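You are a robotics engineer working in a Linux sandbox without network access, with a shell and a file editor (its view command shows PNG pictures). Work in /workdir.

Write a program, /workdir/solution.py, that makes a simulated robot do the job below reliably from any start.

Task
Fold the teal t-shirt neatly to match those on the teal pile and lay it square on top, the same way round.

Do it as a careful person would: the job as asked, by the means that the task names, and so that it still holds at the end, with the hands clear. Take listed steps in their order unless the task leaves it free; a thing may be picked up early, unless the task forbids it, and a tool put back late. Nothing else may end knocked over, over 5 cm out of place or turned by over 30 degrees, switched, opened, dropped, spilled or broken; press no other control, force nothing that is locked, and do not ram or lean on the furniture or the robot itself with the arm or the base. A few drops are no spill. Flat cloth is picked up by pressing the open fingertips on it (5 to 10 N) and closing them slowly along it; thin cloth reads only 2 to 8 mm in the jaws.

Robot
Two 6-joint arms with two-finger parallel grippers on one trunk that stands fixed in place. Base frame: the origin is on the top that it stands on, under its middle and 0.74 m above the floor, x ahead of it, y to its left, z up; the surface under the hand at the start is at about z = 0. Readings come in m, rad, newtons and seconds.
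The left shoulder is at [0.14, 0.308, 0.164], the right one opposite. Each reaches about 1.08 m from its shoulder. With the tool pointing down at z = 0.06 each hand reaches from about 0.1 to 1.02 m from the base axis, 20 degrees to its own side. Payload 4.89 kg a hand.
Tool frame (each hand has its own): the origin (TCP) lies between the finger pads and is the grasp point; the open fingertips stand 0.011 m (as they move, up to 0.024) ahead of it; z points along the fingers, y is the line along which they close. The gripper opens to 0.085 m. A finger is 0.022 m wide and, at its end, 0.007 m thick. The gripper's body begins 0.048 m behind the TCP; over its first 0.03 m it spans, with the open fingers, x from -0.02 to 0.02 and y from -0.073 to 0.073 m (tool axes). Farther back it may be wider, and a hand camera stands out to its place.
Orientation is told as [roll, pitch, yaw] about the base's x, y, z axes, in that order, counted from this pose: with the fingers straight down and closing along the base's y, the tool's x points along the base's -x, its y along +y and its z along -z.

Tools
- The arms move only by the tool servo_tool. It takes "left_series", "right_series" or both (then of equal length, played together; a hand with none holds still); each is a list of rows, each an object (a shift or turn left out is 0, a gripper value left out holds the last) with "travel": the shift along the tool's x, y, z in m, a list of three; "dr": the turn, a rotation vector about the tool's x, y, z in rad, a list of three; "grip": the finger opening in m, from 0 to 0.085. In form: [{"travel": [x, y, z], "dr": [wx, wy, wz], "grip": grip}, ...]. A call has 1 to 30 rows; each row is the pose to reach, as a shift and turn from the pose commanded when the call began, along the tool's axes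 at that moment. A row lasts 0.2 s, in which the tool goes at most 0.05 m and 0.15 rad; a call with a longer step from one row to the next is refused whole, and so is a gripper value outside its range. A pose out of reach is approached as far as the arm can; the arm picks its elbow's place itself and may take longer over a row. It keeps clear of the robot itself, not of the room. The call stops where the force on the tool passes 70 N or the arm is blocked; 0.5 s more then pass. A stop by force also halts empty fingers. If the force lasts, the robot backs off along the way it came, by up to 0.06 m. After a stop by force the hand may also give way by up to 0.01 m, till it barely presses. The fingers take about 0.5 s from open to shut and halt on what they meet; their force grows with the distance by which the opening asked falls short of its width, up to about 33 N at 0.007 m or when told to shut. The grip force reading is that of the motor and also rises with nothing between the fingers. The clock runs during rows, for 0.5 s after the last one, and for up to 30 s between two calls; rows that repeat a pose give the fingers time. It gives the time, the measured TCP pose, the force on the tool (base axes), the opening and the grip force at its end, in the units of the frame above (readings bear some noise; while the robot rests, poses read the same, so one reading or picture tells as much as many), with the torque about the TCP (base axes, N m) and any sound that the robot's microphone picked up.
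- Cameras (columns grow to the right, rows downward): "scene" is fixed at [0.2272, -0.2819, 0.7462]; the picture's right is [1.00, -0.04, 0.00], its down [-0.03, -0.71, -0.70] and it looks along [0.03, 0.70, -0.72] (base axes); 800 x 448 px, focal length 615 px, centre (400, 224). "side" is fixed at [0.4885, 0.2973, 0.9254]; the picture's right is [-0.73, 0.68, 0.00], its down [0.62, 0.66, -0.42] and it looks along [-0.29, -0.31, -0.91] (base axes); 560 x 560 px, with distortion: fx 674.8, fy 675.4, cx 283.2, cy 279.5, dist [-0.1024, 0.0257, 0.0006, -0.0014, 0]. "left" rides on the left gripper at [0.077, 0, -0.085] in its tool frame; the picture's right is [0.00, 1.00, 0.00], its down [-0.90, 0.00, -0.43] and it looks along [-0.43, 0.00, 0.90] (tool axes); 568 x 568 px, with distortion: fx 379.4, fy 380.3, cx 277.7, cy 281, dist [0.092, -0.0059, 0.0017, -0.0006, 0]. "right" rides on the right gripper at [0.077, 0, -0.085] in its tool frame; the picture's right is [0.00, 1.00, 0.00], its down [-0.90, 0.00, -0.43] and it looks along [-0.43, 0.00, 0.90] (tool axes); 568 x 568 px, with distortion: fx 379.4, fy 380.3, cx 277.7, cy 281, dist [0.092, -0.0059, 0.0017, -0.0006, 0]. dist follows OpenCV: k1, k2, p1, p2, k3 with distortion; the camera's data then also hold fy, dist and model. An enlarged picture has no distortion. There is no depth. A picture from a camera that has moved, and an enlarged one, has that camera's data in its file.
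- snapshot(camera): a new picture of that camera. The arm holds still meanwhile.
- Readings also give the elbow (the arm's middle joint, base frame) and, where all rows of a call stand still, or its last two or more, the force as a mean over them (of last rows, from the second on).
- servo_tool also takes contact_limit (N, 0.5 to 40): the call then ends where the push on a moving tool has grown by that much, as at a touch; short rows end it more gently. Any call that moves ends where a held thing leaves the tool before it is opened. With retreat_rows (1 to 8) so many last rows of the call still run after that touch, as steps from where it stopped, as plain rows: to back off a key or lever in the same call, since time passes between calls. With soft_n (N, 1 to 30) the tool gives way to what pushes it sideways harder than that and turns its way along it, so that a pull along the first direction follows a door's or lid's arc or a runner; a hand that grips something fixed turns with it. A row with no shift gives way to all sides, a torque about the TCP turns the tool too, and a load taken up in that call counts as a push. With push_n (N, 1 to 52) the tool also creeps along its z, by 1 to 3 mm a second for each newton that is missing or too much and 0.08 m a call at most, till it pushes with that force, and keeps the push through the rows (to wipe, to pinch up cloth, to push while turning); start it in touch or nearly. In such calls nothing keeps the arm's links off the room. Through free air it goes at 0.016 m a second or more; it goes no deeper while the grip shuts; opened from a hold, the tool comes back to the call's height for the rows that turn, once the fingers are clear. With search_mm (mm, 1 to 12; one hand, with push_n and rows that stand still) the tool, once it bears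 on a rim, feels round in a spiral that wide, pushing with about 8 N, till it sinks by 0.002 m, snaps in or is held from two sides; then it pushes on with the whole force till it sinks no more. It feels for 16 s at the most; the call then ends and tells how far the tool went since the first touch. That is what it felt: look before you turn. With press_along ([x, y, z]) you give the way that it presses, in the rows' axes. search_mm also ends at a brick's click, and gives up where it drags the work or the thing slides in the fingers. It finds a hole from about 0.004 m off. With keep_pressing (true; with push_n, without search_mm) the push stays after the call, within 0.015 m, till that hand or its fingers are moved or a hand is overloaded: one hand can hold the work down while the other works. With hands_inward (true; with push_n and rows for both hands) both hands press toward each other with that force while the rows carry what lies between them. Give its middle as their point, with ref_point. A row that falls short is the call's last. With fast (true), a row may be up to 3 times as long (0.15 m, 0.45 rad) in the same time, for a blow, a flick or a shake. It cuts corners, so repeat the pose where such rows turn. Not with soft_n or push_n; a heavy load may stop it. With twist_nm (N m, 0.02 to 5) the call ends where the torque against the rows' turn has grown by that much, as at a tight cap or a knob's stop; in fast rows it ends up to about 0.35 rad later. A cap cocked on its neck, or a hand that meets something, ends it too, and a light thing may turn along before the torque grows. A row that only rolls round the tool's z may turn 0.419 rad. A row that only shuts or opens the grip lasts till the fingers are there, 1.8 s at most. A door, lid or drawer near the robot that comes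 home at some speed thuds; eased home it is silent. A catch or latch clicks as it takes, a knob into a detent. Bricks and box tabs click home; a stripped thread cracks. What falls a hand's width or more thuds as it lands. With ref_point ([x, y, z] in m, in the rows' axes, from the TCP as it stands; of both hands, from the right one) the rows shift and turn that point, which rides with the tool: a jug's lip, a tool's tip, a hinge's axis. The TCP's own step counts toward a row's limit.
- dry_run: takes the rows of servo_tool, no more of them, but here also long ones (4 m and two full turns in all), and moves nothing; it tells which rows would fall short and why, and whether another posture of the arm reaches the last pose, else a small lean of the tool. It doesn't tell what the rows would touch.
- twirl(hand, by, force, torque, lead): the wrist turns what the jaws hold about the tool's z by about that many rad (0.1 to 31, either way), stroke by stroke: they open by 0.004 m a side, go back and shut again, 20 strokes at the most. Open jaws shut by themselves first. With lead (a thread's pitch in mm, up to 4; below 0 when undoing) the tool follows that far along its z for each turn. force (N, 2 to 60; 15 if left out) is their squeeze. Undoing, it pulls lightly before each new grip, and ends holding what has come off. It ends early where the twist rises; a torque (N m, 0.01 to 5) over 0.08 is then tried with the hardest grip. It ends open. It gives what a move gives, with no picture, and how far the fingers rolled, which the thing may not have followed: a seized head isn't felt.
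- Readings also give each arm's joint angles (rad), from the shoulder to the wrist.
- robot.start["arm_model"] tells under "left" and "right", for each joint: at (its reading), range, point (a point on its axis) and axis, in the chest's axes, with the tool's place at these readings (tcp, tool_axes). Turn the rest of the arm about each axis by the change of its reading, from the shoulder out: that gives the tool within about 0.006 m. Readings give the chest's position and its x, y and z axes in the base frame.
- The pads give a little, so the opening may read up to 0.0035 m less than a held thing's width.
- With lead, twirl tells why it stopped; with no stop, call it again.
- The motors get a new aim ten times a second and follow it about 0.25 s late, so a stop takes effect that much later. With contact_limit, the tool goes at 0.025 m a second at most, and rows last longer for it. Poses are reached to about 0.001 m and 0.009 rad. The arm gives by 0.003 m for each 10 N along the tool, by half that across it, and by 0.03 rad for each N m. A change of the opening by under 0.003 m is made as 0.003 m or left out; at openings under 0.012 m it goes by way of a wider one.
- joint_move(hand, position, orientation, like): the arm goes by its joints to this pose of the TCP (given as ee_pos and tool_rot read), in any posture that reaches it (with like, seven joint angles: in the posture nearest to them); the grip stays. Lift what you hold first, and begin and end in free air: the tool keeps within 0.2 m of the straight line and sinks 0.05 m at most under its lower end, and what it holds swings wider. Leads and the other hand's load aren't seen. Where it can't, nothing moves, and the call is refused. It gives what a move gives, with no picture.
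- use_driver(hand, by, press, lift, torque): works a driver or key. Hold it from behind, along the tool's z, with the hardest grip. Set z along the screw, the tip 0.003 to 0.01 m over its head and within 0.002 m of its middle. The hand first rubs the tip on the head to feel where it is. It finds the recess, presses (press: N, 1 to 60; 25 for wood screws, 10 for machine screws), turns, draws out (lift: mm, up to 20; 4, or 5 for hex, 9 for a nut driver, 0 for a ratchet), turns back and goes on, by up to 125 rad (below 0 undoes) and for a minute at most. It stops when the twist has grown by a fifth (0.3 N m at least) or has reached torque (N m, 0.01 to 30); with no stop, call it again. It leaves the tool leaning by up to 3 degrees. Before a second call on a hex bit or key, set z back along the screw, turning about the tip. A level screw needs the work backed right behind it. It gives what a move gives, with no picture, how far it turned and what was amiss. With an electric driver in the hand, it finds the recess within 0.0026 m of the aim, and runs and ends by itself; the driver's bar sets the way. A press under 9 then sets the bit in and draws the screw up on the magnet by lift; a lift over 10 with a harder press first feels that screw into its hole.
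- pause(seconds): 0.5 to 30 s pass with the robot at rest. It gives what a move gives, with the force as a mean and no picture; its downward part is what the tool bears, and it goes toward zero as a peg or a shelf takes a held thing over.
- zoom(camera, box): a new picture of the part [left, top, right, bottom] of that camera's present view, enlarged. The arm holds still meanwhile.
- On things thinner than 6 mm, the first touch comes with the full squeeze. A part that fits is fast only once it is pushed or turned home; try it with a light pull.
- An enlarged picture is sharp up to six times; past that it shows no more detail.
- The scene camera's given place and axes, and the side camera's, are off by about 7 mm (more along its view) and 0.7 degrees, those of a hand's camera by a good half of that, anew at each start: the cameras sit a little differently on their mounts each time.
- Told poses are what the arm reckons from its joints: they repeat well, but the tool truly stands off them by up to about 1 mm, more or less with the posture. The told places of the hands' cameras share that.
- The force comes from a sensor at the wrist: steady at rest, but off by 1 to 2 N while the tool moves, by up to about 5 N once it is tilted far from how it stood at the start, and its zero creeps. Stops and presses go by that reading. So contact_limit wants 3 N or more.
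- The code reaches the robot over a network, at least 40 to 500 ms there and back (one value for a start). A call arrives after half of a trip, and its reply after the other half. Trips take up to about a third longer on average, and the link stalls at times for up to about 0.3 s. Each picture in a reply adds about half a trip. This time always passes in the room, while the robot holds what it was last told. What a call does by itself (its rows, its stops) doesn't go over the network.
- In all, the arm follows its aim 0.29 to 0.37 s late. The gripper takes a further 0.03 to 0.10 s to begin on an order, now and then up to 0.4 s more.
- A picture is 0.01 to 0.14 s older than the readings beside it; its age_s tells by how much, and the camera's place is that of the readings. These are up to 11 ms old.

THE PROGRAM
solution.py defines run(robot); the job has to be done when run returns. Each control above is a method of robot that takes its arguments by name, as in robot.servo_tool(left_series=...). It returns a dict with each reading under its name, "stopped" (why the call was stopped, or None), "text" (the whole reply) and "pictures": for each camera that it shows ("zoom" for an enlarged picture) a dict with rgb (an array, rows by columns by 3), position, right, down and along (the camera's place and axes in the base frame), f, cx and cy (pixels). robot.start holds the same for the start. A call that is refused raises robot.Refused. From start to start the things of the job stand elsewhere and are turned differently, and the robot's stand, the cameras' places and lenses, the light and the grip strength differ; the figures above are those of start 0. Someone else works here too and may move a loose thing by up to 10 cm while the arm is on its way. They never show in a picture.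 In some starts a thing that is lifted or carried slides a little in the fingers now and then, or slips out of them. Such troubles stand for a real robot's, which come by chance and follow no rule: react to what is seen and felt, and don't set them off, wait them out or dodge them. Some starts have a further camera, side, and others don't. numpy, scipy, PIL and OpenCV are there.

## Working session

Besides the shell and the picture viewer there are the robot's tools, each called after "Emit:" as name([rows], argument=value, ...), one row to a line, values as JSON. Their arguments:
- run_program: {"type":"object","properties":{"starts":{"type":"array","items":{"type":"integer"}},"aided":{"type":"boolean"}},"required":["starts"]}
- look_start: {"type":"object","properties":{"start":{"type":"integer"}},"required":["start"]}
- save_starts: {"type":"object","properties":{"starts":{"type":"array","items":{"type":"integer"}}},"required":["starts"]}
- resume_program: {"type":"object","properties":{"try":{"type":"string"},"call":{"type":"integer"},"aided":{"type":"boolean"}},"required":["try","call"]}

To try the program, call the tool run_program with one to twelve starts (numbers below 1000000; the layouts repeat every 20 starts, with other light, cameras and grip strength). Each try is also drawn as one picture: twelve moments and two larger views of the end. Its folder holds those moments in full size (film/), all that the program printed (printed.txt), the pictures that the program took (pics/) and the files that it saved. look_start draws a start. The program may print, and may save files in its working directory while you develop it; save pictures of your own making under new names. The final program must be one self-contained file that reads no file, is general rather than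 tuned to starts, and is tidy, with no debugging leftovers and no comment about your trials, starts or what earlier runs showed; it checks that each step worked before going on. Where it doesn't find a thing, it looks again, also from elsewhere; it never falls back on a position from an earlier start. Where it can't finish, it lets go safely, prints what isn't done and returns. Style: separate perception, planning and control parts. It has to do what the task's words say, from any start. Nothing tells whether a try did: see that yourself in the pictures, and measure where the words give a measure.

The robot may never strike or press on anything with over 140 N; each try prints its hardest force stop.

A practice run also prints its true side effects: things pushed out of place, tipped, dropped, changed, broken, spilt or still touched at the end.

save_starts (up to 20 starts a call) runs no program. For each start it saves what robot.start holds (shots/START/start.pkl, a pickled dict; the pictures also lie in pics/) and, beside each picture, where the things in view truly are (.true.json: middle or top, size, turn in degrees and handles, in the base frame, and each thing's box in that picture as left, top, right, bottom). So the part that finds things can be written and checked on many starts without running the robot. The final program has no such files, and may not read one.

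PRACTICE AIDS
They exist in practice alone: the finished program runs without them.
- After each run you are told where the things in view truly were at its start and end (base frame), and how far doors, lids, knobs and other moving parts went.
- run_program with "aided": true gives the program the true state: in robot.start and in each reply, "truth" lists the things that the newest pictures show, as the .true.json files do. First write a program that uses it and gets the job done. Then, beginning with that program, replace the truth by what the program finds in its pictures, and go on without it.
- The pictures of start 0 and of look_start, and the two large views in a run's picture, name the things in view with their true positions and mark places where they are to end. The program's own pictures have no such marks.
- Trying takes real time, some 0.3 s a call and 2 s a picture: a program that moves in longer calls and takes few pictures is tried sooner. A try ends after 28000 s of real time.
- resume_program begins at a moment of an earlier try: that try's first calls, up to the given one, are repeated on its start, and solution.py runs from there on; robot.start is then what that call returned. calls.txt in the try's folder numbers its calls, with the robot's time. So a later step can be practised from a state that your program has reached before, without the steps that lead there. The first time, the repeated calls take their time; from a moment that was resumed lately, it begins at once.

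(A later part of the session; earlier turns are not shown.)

```bash
cd /workdir; ls dev dev/src; wc -l dev/src/*.py; cat dev/src/kinematics.py dev/src/motion.py
```

```text
dev:
__pycache__
dbg.py
exp3.py
fake.py
kin.py
lib0.py
lib1.py
m0.png
m1.png
m2.png
m3.png
mont.py
show.py
spy.py
src
t1.py
t2.py
tf.py
tops.py
tv.py
v.png

dev/src:
__pycache__
job.py
kinematics.py
motion.py
moves.py
shapes.py
vision.py
  241 dev/src/job.py
   97 dev/src/kinematics.py
  229 dev/src/motion.py
  100 dev/src/moves.py
  180 dev/src/shapes.py
   88 dev/src/vision.py
  935 total
import numpy as np
from scipy.spatial.transform import Rotation

HANDS = ("left", "right")
TOOL_DOWN = np.diag([-1.0, 1.0, -1.0])
X, Y, Z, ROLL, PITCH, YAW, GRIP = range(7)
OPEN = 0.085


def unit(v):
    v = np.asarray(v, float)
    return v / np.maximum(np.linalg.norm(v, axis=-1, keepdims=True), 1e-12)


def wrap(angle):
    return (angle + np.pi) % (2 * np.pi) - np.pi


def heading(v):
    return float(np.arctan2(v[1], v[0]))


def direction(angle):
    return np.array([np.cos(angle), np.sin(angle)])


def tool_axes(angles):
    """Rotation matrices of the tool for [roll, pitch, yaw] rows."""
    return Rotation.from_euler("xyz", angles).as_matrix() @ TOOL_DOWN


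def segment_gaps(a0, a1, b0, b1):
    """Shortest distances between segments; the arguments broadcast."""
    u, v, w = a1 - a0, b1 - b0, a0 - b0
    uu, vv, uv = (u * u).sum(-1) + 1e-12, (v * v).sum(-1) + 1e-12, (u * v).sum(-1)
    uw, vw = (u * w).sum(-1), (v * w).sum(-1)
    s = np.clip((uv * vw - vv * uw) / np.maximum(uu * vv - uv * uv, 1e-12), 0, 1)
    t = np.clip((uv * s + vw) / vv, 0, 1)
    s = np.clip((uv * t - uw) / uu, 0, 1)
    return np.linalg.norm(w + s[..., None] * u - t[..., None] * v, axis=-1)


class Arm:
    """Closed-form posture of one arm (elbow up) and its outline as capsules."""

    # pedestal, shoulder, upper arm, elbow, forearm, wrist 1, 2 and 3, knuckles, fingers, camera
    RADII = np.array([0.075, 0.06, 0.055, 0.06, 0.045, 0.045, 0.045, 0.045, 0.025, 0.015, 0.025])
    HAND_PARTS = slice(5, None)

    def __init__(self, model, chest):
        points = np.array(model["point"])[[0, 1, 3, 4, 5, 6]] + chest
        across = np.array(model["axis"][1])
        self.base = points[0]
        self.side = 1.0 if self.base[1] < 0 else -1.0
        self.limits = np.array(model["range"])[[0, 1, 3, 4, 5, 6]]
        flat = points - np.outer(points @ across, across)
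        self.upper, self.fore = np.linalg.norm(np.diff(flat[1:4], axis=0), axis=1)
        self.wrist = abs((points[5] - points[4]) @ model["axis"][5])
        self.offset = abs((points[5] - points[0]) @ across)
        self.tool = abs((model["tcp"] + chest - points[4]) @ model["axis"][6])

    def solve(self, poses):
        """Joint angles, the margin (rad) to limits and singularities, and capsules for each pose."""
        axes = tool_axes(poses[:, ROLL:GRIP])
        tcp, (tx, ty, tz) = poses[:, :3], axes.transpose(2, 0, 1)
        up = np.array([0.0, 0.0, 1.0])
        hub = tcp - self.tool * tz
        rel = hub - self.base
        radius = np.hypot(rel[:, 0], rel[:, 1])
        swing = np.arctan2(rel[:, 1], rel[:, 0]) - self.side * np.arcsin(np.minimum(self.offset / radius, 1))
        out = np.c_[np.cos(swing), np.sin(swing), 0 * swing]
        inward = self.side * np.cross(up, out)
        link = unit(self.side * np.cross(tz, inward))
        knee = hub - self.wrist * link
        r, h = ((knee - self.base) * out).sum(1), knee[:, 2] - self.base[2]
        bend = (r * r + h * h - self.upper ** 2 - self.fore ** 2) / (2 * self.upper * self.fore)
        q3 = np.arccos(np.clip(bend, -1, 1))
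        q2 = np.arctan2(r, h) - np.arctan2(self.fore * np.sin(q3), self.upper + self.fore * np.cos(q3))
        q4 = q2 + q3 + np.pi / 2 - np.arctan2((link * out).sum(1), link[:, 2])
        q4 = wrap(q4 - self.limits[3].mean()) + self.limits[3].mean()
        q5 = np.arccos(np.clip((tz * inward).sum(1), -1, 1))
        q6 = self.side * np.arctan2((link * ty).sum(1), -(link * tx).sum(1))
        joints = np.c_[self.side * swing, q2, q3, q4, q5, q6]
        margin = np.minimum(joints - self.limits[:, 0], self.limits[:, 1] - joints).min(1)
        margin = np.min([margin, 4 * (0.98 - bend), np.sin(q5) - 0.25, 5 * (radius - self.offset - 0.04)], axis=0)

        hinge = np.broadcast_to(self.base, hub.shape)
        elbow = hinge + self.upper * (np.sin(q2)[:, None] * out + np.cos(q2)[:, None] * up)
        shift = self.offset * inward
        jaw = (poses[:, GRIP:] / 2 + 0.003) * ty
        knuckle = (0.038 + 0.13 * poses[:, GRIP:]) * ty
        capsules = [(hinge - 0.16 * up, hinge), (hinge, hinge + 1.1 * shift), (hinge + shift, elbow + shift),
                    (elbow + 1.1 * shift, elbow), (elbow, knee - shift), (knee - 1.1 * shift, knee),
                    (knee - 0.015 * link, hub), (hub - 0.015 * tz, tcp - 0.11 * tz),
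                    (tcp - 0.075 * tz - knuckle, tcp - 0.075 * tz + knuckle), (tcp - jaw, tcp + jaw),
                    (tcp - 0.13 * tz - 0.05 * tx, tcp - 0.095 * tz + 0.08 * tx)]
        return joints, margin, np.array(capsules).transpose(1, 2, 0, 3)
from kinematics import *


def tip_reach(opening):
    """How far the fingertips stand ahead of the TCP at an opening."""
    return 0.024 - 0.057 + np.sqrt(0.057 ** 2 - np.maximum(opening / 2 - 0.006, 0) ** 2)


def tips_to_tcp(tips):
    """TCP poses for poses that give the fingertips' place and lowest height."""
    poses = tips.copy()
    poses[:, :3] -= tip_reach(tips[:, GRIP:]) * tool_axes(tips[:, ROLL:GRIP])[:, :, 2]
    poses[:, Z] += 0.009 * np.abs(np.sin(tips[:, PITCH]))
    return poses


def tcp_to_tips(pose):
    return 2 * pose - tips_to_tcp(pose[None])[0]


class Route:
    """Fingertip rows for both hands. Pitch is only a wish: Cell.plan settles it."""

    FIELDS = {"z": Z, "roll": ROLL, "pitch": PITCH, "yaw": YAW, "grip": GRIP}

    def __init__(self, cell, poses):
        self.cell, self.breaks, self.surcharge = cell, [], 0.0
        self.rows = {h: [tcp_to_tips(poses[h])] for h in HANDS}
        self.firm = {h: [1.0] for h in HANDS}
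        self.load = {h: [0.0] for h in HANDS}

    def at(self, hand):
        return self.rows[hand][-1]

    def to(self, goals, rows=1, step=0.048, turn=0.3, curved=False):
        """Adds a leg. goals maps hands to dicts with any of at, FIELDS, firm (how much
        the pitch matters from there on) and load (how far cloth hangs under the fingers)."""
        ends = {}
        for hand in HANDS:
            end, goal = self.at(hand).copy(), goals.get(hand, {})
            place = goal.get("at", ())
            end[:len(place)] = place
            for name, index in self.FIELDS.items():
                end[index] = goal.get(name, end[index])
            change = end - self.at(hand)
            rows = max(rows, np.linalg.norm(change[:3]) / step, np.linalg.norm(change[ROLL:GRIP]) / turn)
            ends[hand] = end
        rows = int(np.ceil(rows))
        for hand in HANDS:
            start, goal, pivot = self.at(hand), goals.get(hand, {}), self.cell.bases[hand]
            leg = np.linspace(start, ends[hand], rows + 1)[1:]
            if curved:
                radii = np.linspace(*(np.linalg.norm(p[:2] - pivot) for p in (start, ends[hand])), rows + 1)[1:]
                leg[:, :2] = pivot + radii[:, None] * unit(leg[:, :2] - pivot)
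            self.rows[hand] += list(leg)
            firm = goal.get("firm", self.firm[hand][-1])
            self.firm[hand] += [min(firm, 1.0) if curved and goal else firm] * (rows - 1) + [firm]
            self.load[hand] += [goal.get("load", self.load[hand][-1])] * rows
        return self

    def pause_here(self):
        """Ends a piece, so that the controller can check how things stand."""
        self.breaks.append(len(self.rows["left"]) - 1)
        return self


class Plan:
    def __init__(self, poses, breaks, cost, margin):
        self.cost, self.margin = cost, margin
        cuts = sorted({0, *breaks, len(poses["left"]) - 1})
        self.pieces = [{h: poses[h][a + 1:b + 1] for h in HANDS} for a, b in zip(cuts, cuts[1:])]


class Cell:
    """The two arms, the camera mast between them, the table top and the wall."""

    MAST = np.array([[[0.0, 0.0, 0.0], [0.03, 0.0, 0.1]], [[0.01, 0.0, 0.12], [-0.25, 0.0, 1.0]]])
    MAST_RADII = np.array([0.05, 0.025])
    LAMP_HEIGHT = 1.1
    PITCHES = np.arange(-12, 13) * 0.1
    COMFORT = 0.025
    KEEP_OUT = np.repeat([0.025, 0.01], [5, 6])

    def __init__(self, start, wall):
        chest = np.array(start["chest position"])
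        self.arms = {h: Arm(start["arm_model"][h], chest) for h in HANDS}
        self.bases = {h: self.arms[h].base[:2] for h in HANDS}
        self.wall = wall

    def margins(self, hand, poses, load):
        """Room (m) that one arm has to its limits and the fixed things, and its capsules."""
        arm = self.arms[hand]
        joints, slack, ends = arm.solve(poses)
        radii, part = Arm.RADII, Arm.HAND_PARTS
        wrist_turn = arm.side * (joints[:, 0] * arm.side - poses[:, YAW])
        room = [0.15 * slack, 0.15 * (arm.limits[5, 1] + 0.5 - np.abs(wrist_turn)),
                (self.wall - ends[..., X].max(0) - radii).min(1),
                (self.LAMP_HEIGHT - ends[..., Z].max(0) - radii).min(1),
                (ends[..., Z].min(0) - radii)[:, [5, 6, 7, 8, 10]].min(1)]
        gaps = segment_gaps(ends[0, :, 2:, None], ends[1, :, 2:, None], self.MAST[:, 0], self.MAST[:, 1])
        room.append((gaps - radii[2:, None] - self.MAST_RADII).min((1, 2)))
        gaps = segment_gaps(ends[0, :, 6:, None], ends[1, :, 6:, None], ends[0, :, None, :3], ends[1, :, None, :3])
        room.append((gaps - radii[6:, None] - radii[:3]).min((1, 2)) + 0.01)
        gaps = segment_gaps(ends[0, :, 8:], ends[1, :, 8:], ends[0, :, 4:5], ends[1, :, 4:5])
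        room.append((gaps - radii[8:] - radii[4]).min(1))
        bottom = poses[:, :3] - np.minimum(load, poses[:, Z])[:, None] * (0, 0, 1)
        gaps = segment_gaps(poses[:, None, :3], bottom[:, None], ends[0, :, :3], ends[1, :, :3])
        room.append((gaps - radii[:3]).min(1))
        return np.min(room, axis=0), ends

    @staticmethod
    def between(ends, others):
        """Room between the outer parts of one arm and the whole of the other."""
        gaps = segment_gaps(ends[0, ..., 4:, None, :], ends[1, ..., 4:, None, :],
                            others[0, ..., None, :, :], others[1, ..., None, :, :])
        return (gaps - Arm.RADII[4:, None] - Arm.RADII - Cell.KEEP_OUT).min((-1, -2))

    def _smoothest(self, cost, start, limit):
        """Cheapest run of pitches through a rows-by-pitches cost table."""
        change = np.abs(self.PITCHES[:, None] - self.PITCHES)
        moving = np.where(change < limit, 0.5 * change + 20 * change ** 2, 1e6)
        total, back = 300 * (self.PITCHES - start) ** 2, []
        for row in cost[1:]:
            options = total + moving
            back.append(options.argmin(1))
            total = options.min(1) + row
        run = [total.argmin()]
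        for pointers in back[::-1]:
            run.append(pointers[run[-1]])
        return np.array(run[::-1]), total.min()

    def plan(self, route):
        """Picks each row's pitch so that both arms have room."""
        count, tables = len(self.PITCHES), {}
        for hand in HANDS:
            tips = np.array(route.rows[hand])
            grid = np.repeat(tips[:, None], count, 1)
            grid[..., PITCH] = self.PITCHES
            room, ends = self.margins(hand, tips_to_tcp(grid.reshape(-1, 7)), np.repeat(route.load[hand], count))
            wish = np.array(route.firm[hand])[:, None] * (self.PITCHES - tips[:, PITCH:YAW]) ** 2
            tables[hand] = tips, room.reshape(-1, count), ends.reshape(2, len(tips), count, -1, 3), wish
        runs, costs, rooms, poses = {}, {}, {}, {}
        for hand, other in (HANDS, HANDS[::-1], HANDS, HANDS[::-1]):
            tips, room, ends, wish = tables[hand]
            index = np.arange(len(tips))
            if other in runs:
                others = tables[other][2][:, index, runs[other], None]
                room = np.minimum(room, np.minimum(self.between(ends, others), self.between(others, ends)))
            penalty = 1.5 * (np.maximum(self.COMFORT - room, 0) / 0.01) ** 2 + 3000 * np.maximum(-room, 0)
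            runs[hand], costs[hand] = self._smoothest(wish + penalty, tips[0, PITCH], 0.25)
            rooms[hand] = room[index, runs[hand]]
        for hand in HANDS:
            tips = tables[hand][0]
            tips[1:, PITCH] = self.PITCHES[runs[hand][1:]]
            poses[hand] = tips_to_tcp(tips)
        margin = min(rooms[h][1:].min() - min(rooms[h][0], 0) for h in HANDS)
        return Plan(poses, route.breaks, sum(costs.values()) + 0.3 * len(poses["left"]) + route.surcharge, margin)

    def yaw_choices(self, hand, place, jaw_angle):
        """The two yaws that close the jaws along a direction and suit the wrist at a place."""
        natural = heading(np.asarray(place[:2]) - self.bases[hand]) - 0.3 * self.arms[hand].side
        return [natural + wrap(jaw_angle + turn - natural) for turn in (-np.pi / 2, np.pi / 2)]


class Driver:
    """Plays rows of TCP poses and keeps track of what was commanded."""

    def __init__(self, robot):
        self.robot, self.reading = robot, robot.start
        self.poses = {h: self.measured(h) for h in HANDS}

    def measured(self, hand, yaw_near=0.0):
        roll, pitch, yaw = self.reading[hand + "_tool_rot"]
        return np.r_[self.reading[hand + "_ee_pos"], roll, pitch, yaw_near + wrap(yaw - yaw_near),
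                     min(self.reading[hand + "_opening"], OPEN)]

    def opening(self, hand):
        return self.reading[hand + "_opening"]

    def force(self, hand):
        return np.array(self.reading[hand + "_contact_force"])

    def play(self, piece, **options):
        """Returns why the move ended early, or None."""
        both = np.stack([np.vstack([self.poses[h], piece[h]]) for h in HANDS], 1)
        rows = [both[0]]
        for a, b in zip(both, both[1:]):
            limit = 1.0 if options else 3.0
            need = max(np.linalg.norm((b - a)[:, :3], axis=1).max() / 0.049,
                       np.abs((b - a)[:, ROLL:GRIP]).sum(1).max() / 0.148) / limit
            rows += list(np.linspace(a, b, int(need) + 2)[1:])
        calls = -(-(len(rows) - 1) // 30)
        for part in np.array_split(np.array(rows[1:]), calls):
            trouble = self._call({h: part[:, i] for i, h in enumerate(HANDS)}, options)
            if trouble:
                return trouble
        return None

    def _call(self, piece, options):
        arguments = dict(options)
        for hand in HANDS:
            path = np.vstack([self.poses[hand], piece[hand]])
            steps = np.diff(path, axis=0)
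            if np.abs(steps).max() < 1e-7 and (hand == "left" or "left_series" in arguments):
                continue
            axes = tool_axes(path[:, ROLL:GRIP])
            travel = (path[1:, :3] - path[0, :3]) @ axes[0]
            turns = Rotation.from_matrix(axes[0].T @ axes[1:]).as_rotvec()
            series = [{"travel": t.tolist(), "dr": r.tolist()} for t, r in zip(travel, turns)]
            for row, grip, step in zip(series, path[1:, GRIP], steps[:, GRIP]):
                if abs(step) > 1e-6:
                    row["grip"] = float(np.clip(grip, 0, OPEN))
            arguments[hand + "_series"] = series
            if np.linalg.norm(steps[:, :3], axis=1).max() > 0.0495 or np.abs(steps[:, ROLL:GRIP]).sum(1).max() > 0.149:
                arguments["fast"] = True
        self.reading = self.robot.servo_tool(**arguments)
        trouble = self.reading["stopped"]
        for hand in HANDS:
            goal = piece[hand][-1]
            now = self.measured(hand, goal[YAW])
            short = hand + " hand out of reach" in self.reading["text"] and (
                np.linalg.norm((now - goal)[:3]) > 0.006 or np.abs(now - goal)[ROLL:GRIP].max() > 0.04)
            if self.reading["stopped"] or short or "push_n" in options:
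                now[GRIP] = goal[GRIP] if not self.reading["stopped"] else now[GRIP] * (now[GRIP] > 0.025)
                goal = now
            if short and not trouble:
                trouble = hand + " hand fell short"
            self.poses[hand] = goal.copy()
        return trouble
```

```bash
cd /workdir; cat dev/src/vision.py dev/src/shapes.py
```

```text
from kinematics import *
import cv2
from scipy import ndimage, optimize


class View:
    """A picture with its camera; offset corrects the camera's mounting (shift, turn in its own axes)."""

    def __init__(self, picture, offset=np.zeros(6)):
        self.picture, self.rgb = picture, picture["rgb"]
        told = np.array([picture["right"], picture["down"], picture["along"]], float).T
        self.origin = np.array(picture["position"]) + told @ offset[:3]
        self.axes = told @ Rotation.from_rotvec(offset[3:]).as_matrix()
        self.matrix = np.array([[picture["f"], 0, picture["cx"]],
                                [0, picture.get("fy", picture["f"]), picture["cy"]], [0, 0, 1.0]])
        self.distortion = np.array(picture.get("dist", np.zeros(5)), float)

    def project(self, points):
        local = (points - self.origin) @ self.axes
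        depth = np.maximum(local[..., 2], 1e-3)
        u, v = np.clip(local[..., 0] / depth, -2, 2), np.clip(local[..., 1] / depth, -2, 2)
        k1, k2, p1, p2, _ = self.distortion
        r2 = u * u + v * v
        gain = 1 + k1 * r2 + k2 * r2 * r2
        u, v = (u * gain + 2 * p1 * u * v + p2 * (r2 + 2 * u * u), v * gain + 2 * p2 * u * v + p1 * (r2 + 2 * v * v))
        return np.stack([u, v], -1) * np.diag(self.matrix)[:2] + self.matrix[:2, 2]

    def rays(self, pixels):
        flat = cv2.undistortPoints(np.asarray(pixels, float).reshape(-1, 1, 2), self.matrix, self.distortion)[:, 0]
        return unit(np.c_[flat, np.ones(len(flat))] @ self.axes.T)

    def on_plane(self, pixels, z):
        rays = self.rays(pixels)
        return (self.origin + rays * ((z - self.origin[Z]) / rays[:, Z:]))[:, :2]


class TopMap:
    """A view redrawn on a level plane: rows run along the base's x, columns along its y."""

    def __init__(self, view, z, low=(-0.1, -0.8), high=(0.9, 0.9), cell=0.002):
        self.view, self.z, self.low, self.cell = view, z, np.array(low, float), cell
        xs, ys = np.meshgrid(np.arange(low[0], high[0], cell), np.arange(low[1], high[1], cell), indexing="ij")
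        self.places = np.stack([xs, ys], -1)
        self.pixels = view.project(np.stack([xs, ys, np.full_like(xs, z)], -1)).astype(np.float32)
        self.rgb = self.redraw(view.rgb)
        self.seen = self.redraw(unblocked(view.rgb).astype(np.uint8) * 255) > 250

    def redraw(self, image):
        return cv2.remap(image, self.pixels[..., 0], self.pixels[..., 1], cv2.INTER_LINEAR)

    def index(self, places):
        return (np.asarray(places) - self.low) / self.cell

    def sample(self, field, places, order=1):
        return ndimage.map_coordinates(field, np.moveaxis(self.index(places), -1, 0), order=order, mode="nearest")


def unblocked(rgb):
    """Pixels of a hand camera that its open fingers leave free."""
    rows, columns = np.indices(rgb.shape[:2]) / rgb.shape[0]
    return ~((rows > 0.595) & (np.abs(columns - 0.49) > 0.215)) & (rows < 0.93)


def tealness(rgb):
    red, green, blue = np.moveaxis(cv2.GaussianBlur(rgb, (0, 0), 0.7).astype(np.float32), -1, 0)
    score = (np.minimum(green, 1.25 * blue) - red) / (green + red + 10)
    return np.where(blue < 1.12 * green + 2, score, 0)


def table_edges(view):
    """Where the table ends: x of the wall and y of its left edge (None where not seen)."""
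    top = TopMap(view, 0.0, (0.2, -0.4), (0.9, 0.9))
    shade = np.log(top.rgb.astype(np.float32) + 10)
    usable = top.seen & ~ndimage.binary_dilation(tealness(top.rgb) > 0.1, iterations=10)
    xs, ys = top.places[:, 0, X], top.places[0, :, Y]

    def first_line(axis, along, allowed, least):
        change = np.abs(ndimage.gaussian_filter1d(shade, 1.5, axis=axis, order=1)).sum(-1)
        valid = ndimage.binary_erosion(usable & allowed, iterations=5)
        profile = np.array([np.percentile(c[v], 30) if v.sum() > 30 else 0
                            for c, v in zip(np.moveaxis(change, axis, 0), np.moveaxis(valid, axis, 0))])
        if profile.max() < least:
            return None
        return float(along[np.argmax(profile > 0.6 * profile.max())])

    wall = first_line(0, xs, (xs[:, None] > 0.5) & (ys < 0.45), 0.03)
    left = first_line(1, ys, (xs[:, None] < (wall or 0.6) - 0.02) & (ys > 0.35), 0.05)
    return wall, left
from vision import *

# One half of the flat shirt: (u, d) is how far a point lies to the side of and below the collar.
HALF_WIDTH, LENGTH = 0.187, 0.47
NECK, COLLAR, SHOULDER = (0.0, 0.008), (0.058, 0.0), (0.153, 0.043)
TIP, CUFF, ARMPIT, HEM = (0.282, 0.117), (0.227, 0.209), (0.19, 0.195), (HALF_WIDTH, LENGTH)
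TOP_EDGE = [NECK, (0.035, 0.005), COLLAR, (0.078, 0.018), SHOULDER]
HALF_SHIRT = np.array(TOP_EDGE + [TIP, CUFF, ARMPIT, HEM, (0.0, LENGTH)])
FOLDED = np.array([0.208, 0.238])
PILE_HEIGHT = 0.04


def mirrored(points):
    return np.array(points)[::-1] * (-1, 1)


def traced(corners, spacing=0.008):
    """Evenly spaced points along a part of an outline that runs anticlockwise in (u, d)."""
    corners = np.array(corners, float)
    run = np.r_[0, np.cumsum(np.linalg.norm(np.diff(corners, axis=0), axis=1))]
    at = np.arange(spacing / 2, run[-1], spacing)
    return np.c_[np.interp(at, run, corners[:, 0]), np.interp(at, run, corners[:, 1])]


class Placement:
    """Where a shape lies: its origin and the heading of its d axis; u points to the left of that."""

    def __init__(self, origin, angle, score=1.0):
        self.origin, self.angle, self.score = np.array(origin, float), float(wrap(angle)), score
        self.axes = np.array([direction(angle + np.pi / 2), direction(angle)])

    def world(self, points):
        return self.origin + np.asarray(points, float) @ self.axes

    def local(self, places):
        return (np.asarray(places) - self.origin) @ self.axes.T


class Blob:
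    """One patch of teal cloth in a top map."""

    def __init__(self, top, mask):
        self.top, self.mask = top, mask
        self.area = mask.sum() * top.cell ** 2
        self.centre = top.places[mask].mean(0)
        inner, outer = (cv2.distanceTransform(m.astype(np.uint8), cv2.DIST_L2, 5) for m in (mask, ~mask))
        self.depth = cv2.GaussianBlur(np.where(mask, inner - 0.5, 0.5 - outer) * top.cell, (0, 0), 1.0)
        contours = cv2.findContours(mask.astype(np.uint8), cv2.RETR_EXTERNAL, cv2.CHAIN_APPROX_NONE)[0]
        self.contour = max(contours, key=len)[:, 0, ::-1] * top.cell + top.low
        self.cut_off = (ndimage.binary_dilation(mask, iterations=2) & ~top.seen).sum() * top.cell

    def inside(self, places):
        """Signed distance from the outline, positive on the cloth."""
        return self.top.sample(self.depth, places)

    def hull(self):
        corners = cv2.convexHull(np.int32(np.round(self.top.index(self.contour)))[:, ::-1].copy())
        return Blob(self.top, cv2.fillConvexPoly(np.zeros(self.mask.shape, np.uint8), corners, 1) > 0)

    def printed(self):
        """Places where the white print shows."""
        brightness = self.top.rgb[..., 0].astype(np.float32)
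        return self.top.places[(self.depth > 0.008) & (brightness > 1.9 * np.median(brightness[self.mask]))]

    def shows_print(self):
        return len(self.printed()) * self.top.cell ** 2 > 0.0006

    def fit(self, points, near=None):
        """Lays a traced outline onto this one, anywhere or starting from the placement near."""
        tangents = unit(np.gradient(points, axis=0))
        inward = tangents[:, ::-1] * (-1, 1)
        probes, wanted = np.vstack([points, points + 0.012 * inward]), np.repeat([0, 0.011], len(points))

        def errors(pose):
            turn = pose[..., 2, None]
            u, d = probes.T
            places = np.stack([d * np.cos(turn) - u * np.sin(turn), d * np.sin(turn) + u * np.cos(turn)], -1)
            return self.inside(places + pose[..., None, :2]) - wanted

        guesses = np.array([[*near.origin, near.angle]]) if near else self._guesses(points, tangents)
        guesses = guesses[np.argsort(np.minimum(np.abs(errors(guesses)), 0.02).sum(1))[:12]]
        poses = np.array([optimize.least_squares(errors, guess, loss="cauchy", f_scale=0.004, x_scale=(1, 1, 5),
                                                 max_nfev=25).x for guess in guesses])
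        scores = np.exp(-(errors(poses) / 0.007) ** 2).mean(1)
        best = poses[scores.argmax()]
        return Placement(best[:2], best[2], float(scores.max()))

    def _guesses(self, points, tangents):
        places = self.contour[::3]
        along = np.roll(self.contour, -5, 0)[::3] - np.roll(self.contour, 5, 0)[::3]
        guesses = []
        for index in np.linspace(2, len(points) - 3, 8).astype(int):
            (u, d), slope = points[index], heading(tangents[index, ::-1])
            for turn in np.arctan2(along[:, Y], along[:, X]) - slope + np.array([[0], [np.pi]]):
                shift = np.c_[d * np.cos(turn) - u * np.sin(turn), d * np.sin(turn) + u * np.cos(turn)]
                guesses.append(np.c_[places - shift, turn])
        return np.vstack(guesses)

    def edge(self, starts, way, reach=0.2):
        """How far one gets from places on the cloth along a direction before leaving it."""
        steps = np.arange(0, reach, 0.001)
        depth = self.inside(np.asarray(starts)[..., None, :] + steps[:, None] * way)
        return steps[np.argmax(np.concatenate([depth[..., :-1] < 0, depth[..., :1] < 1], -1), -1)]

    def tips(self):
        """Corners of the outline as (place, outward heading), the most protruding first."""
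        span = int(0.045 / self.top.cell / 1.1)
        middles = (np.roll(self.contour, span, 0) + np.roll(self.contour, -span, 0)) / 2
        sharpness = np.linalg.norm(self.contour - middles, axis=1) * (self.inside(middles) > 0)
        worth = np.linalg.norm(self.contour - self.centre, axis=1) + 2 * sharpness
        peaks = np.flatnonzero((worth == ndimage.maximum_filter1d(worth, 2 * span, mode="wrap")) & (sharpness > 0.008))
        return [(self.contour[i], heading(self.contour[i] - middles[i])) for i in peaks[np.argsort(-worth[peaks])]]


def teal_blobs(view, z, without=None):
    """Teal patches at a height, the largest first; without is a polygon to leave out."""
    top = TopMap(view, z)
    teal = tealness(top.rgb)
    mask = ((teal > 0.5 * np.median(teal[teal > 0.08]) if (teal > 0.08).any() else teal > 1) & top.seen).astype(np.uint8)
    if without is not None:
        cv2.fillConvexPoly(mask, np.int32(np.round(top.index(without)))[:, ::-1], 0)
    mask = cv2.medianBlur(mask, 3)
    mask = cv2.morphologyEx(mask, cv2.MORPH_CLOSE, cv2.getStructuringElement(cv2.MORPH_ELLIPSE, (11, 11)))
    labels, count = ndimage.label(ndimage.binary_fill_holes(mask))
    sizes = np.bincount(labels.ravel(), minlength=count + 1)[1:] * top.cell ** 2
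    return [Blob(top, labels == i + 1) for i in np.argsort(-sizes) if sizes[i] > 0.003]


def rectangle(size, margin=0.0):
    return np.array([[-1, -1], [1, -1], [1, 1], [-1, 1]]) * (np.array(size) / 2 + margin)


def bounding_box(blob, angle):
    """The tightest rectangle round a blob, its d axis near a heading: (placement of its middle, size)."""
    middle, _, degrees = cv2.minAreaRect(blob.contour.astype(np.float32))
    angle += wrap(4 * (np.radians(degrees) - angle)) / 4
    box = Placement(middle, angle)
    size = np.ptp(box.local(blob.contour), axis=0)
    box.score = blob.area / size.prod()
    return box, size


def find_folded(blob):
    """Placement of a folded shirt lying face up: the origin in its middle, d pointing away from the collar."""
    hull = blob.hull()
    box, size = bounding_box(hull, 0.0)
    if not blob.shows_print() or np.abs(size - FOLDED.mean()).max() > 0.07:
        return None
    ink = box.local(blob.printed()).mean(0)
    box, size = bounding_box(hull, box.angle + heading(ink[::-1]))
    box.score = min(box.score, blob.area / hull.area)
    return box


def flat_tips(blob, other):
    """Tips of a blob, those first that a view from elsewhere shows in the same place: they lie on the table."""
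    others = np.array([place for place, _ in other.tips()]).reshape(-1, 2)

    def worth(tip):
        parallax = np.linalg.norm(others - tip[0], axis=1).min(initial=0.05)
        return np.linalg.norm(tip[0] - blob.centre) - 2 * max(parallax - 0.01, 0)

    return sorted(blob.tips(), key=worth, reverse=True)


def find_sleeve(blob):
    """Placement of a shirt whose collar and one sleeve lie open, and that sleeve's side."""
    part = np.vstack([mirrored(TOP_EDGE)[:-1], HALF_SHIRT[:8], [(HALF_WIDTH, 0.26)]])
    fits = {1: blob.fit(traced(part)), -1: blob.fit(traced(mirrored(part)))}
    side = max(fits, key=lambda s: fits[s].score)
    return fits[side], side


def find_half_folded(blob):
    """Placement of a shirt whose side of positive u lies open, and u of the other edge at collar and hem."""
    part = np.vstack([[(-0.078, 0.018)], mirrored(TOP_EDGE[:3])[:-1], HALF_SHIRT, [(-0.07, LENGTH)]])
    shirt = blob.fit(traced(part))
    depths = np.linspace(0.08, LENGTH - 0.06, 12)
    edge = -blob.edge(shirt.world(np.c_[0 * depths, depths]), -shirt.axes[0], 0.3)
    return shirt, np.polyval(np.polyfit(depths, edge, 1), [0, LENGTH])
```

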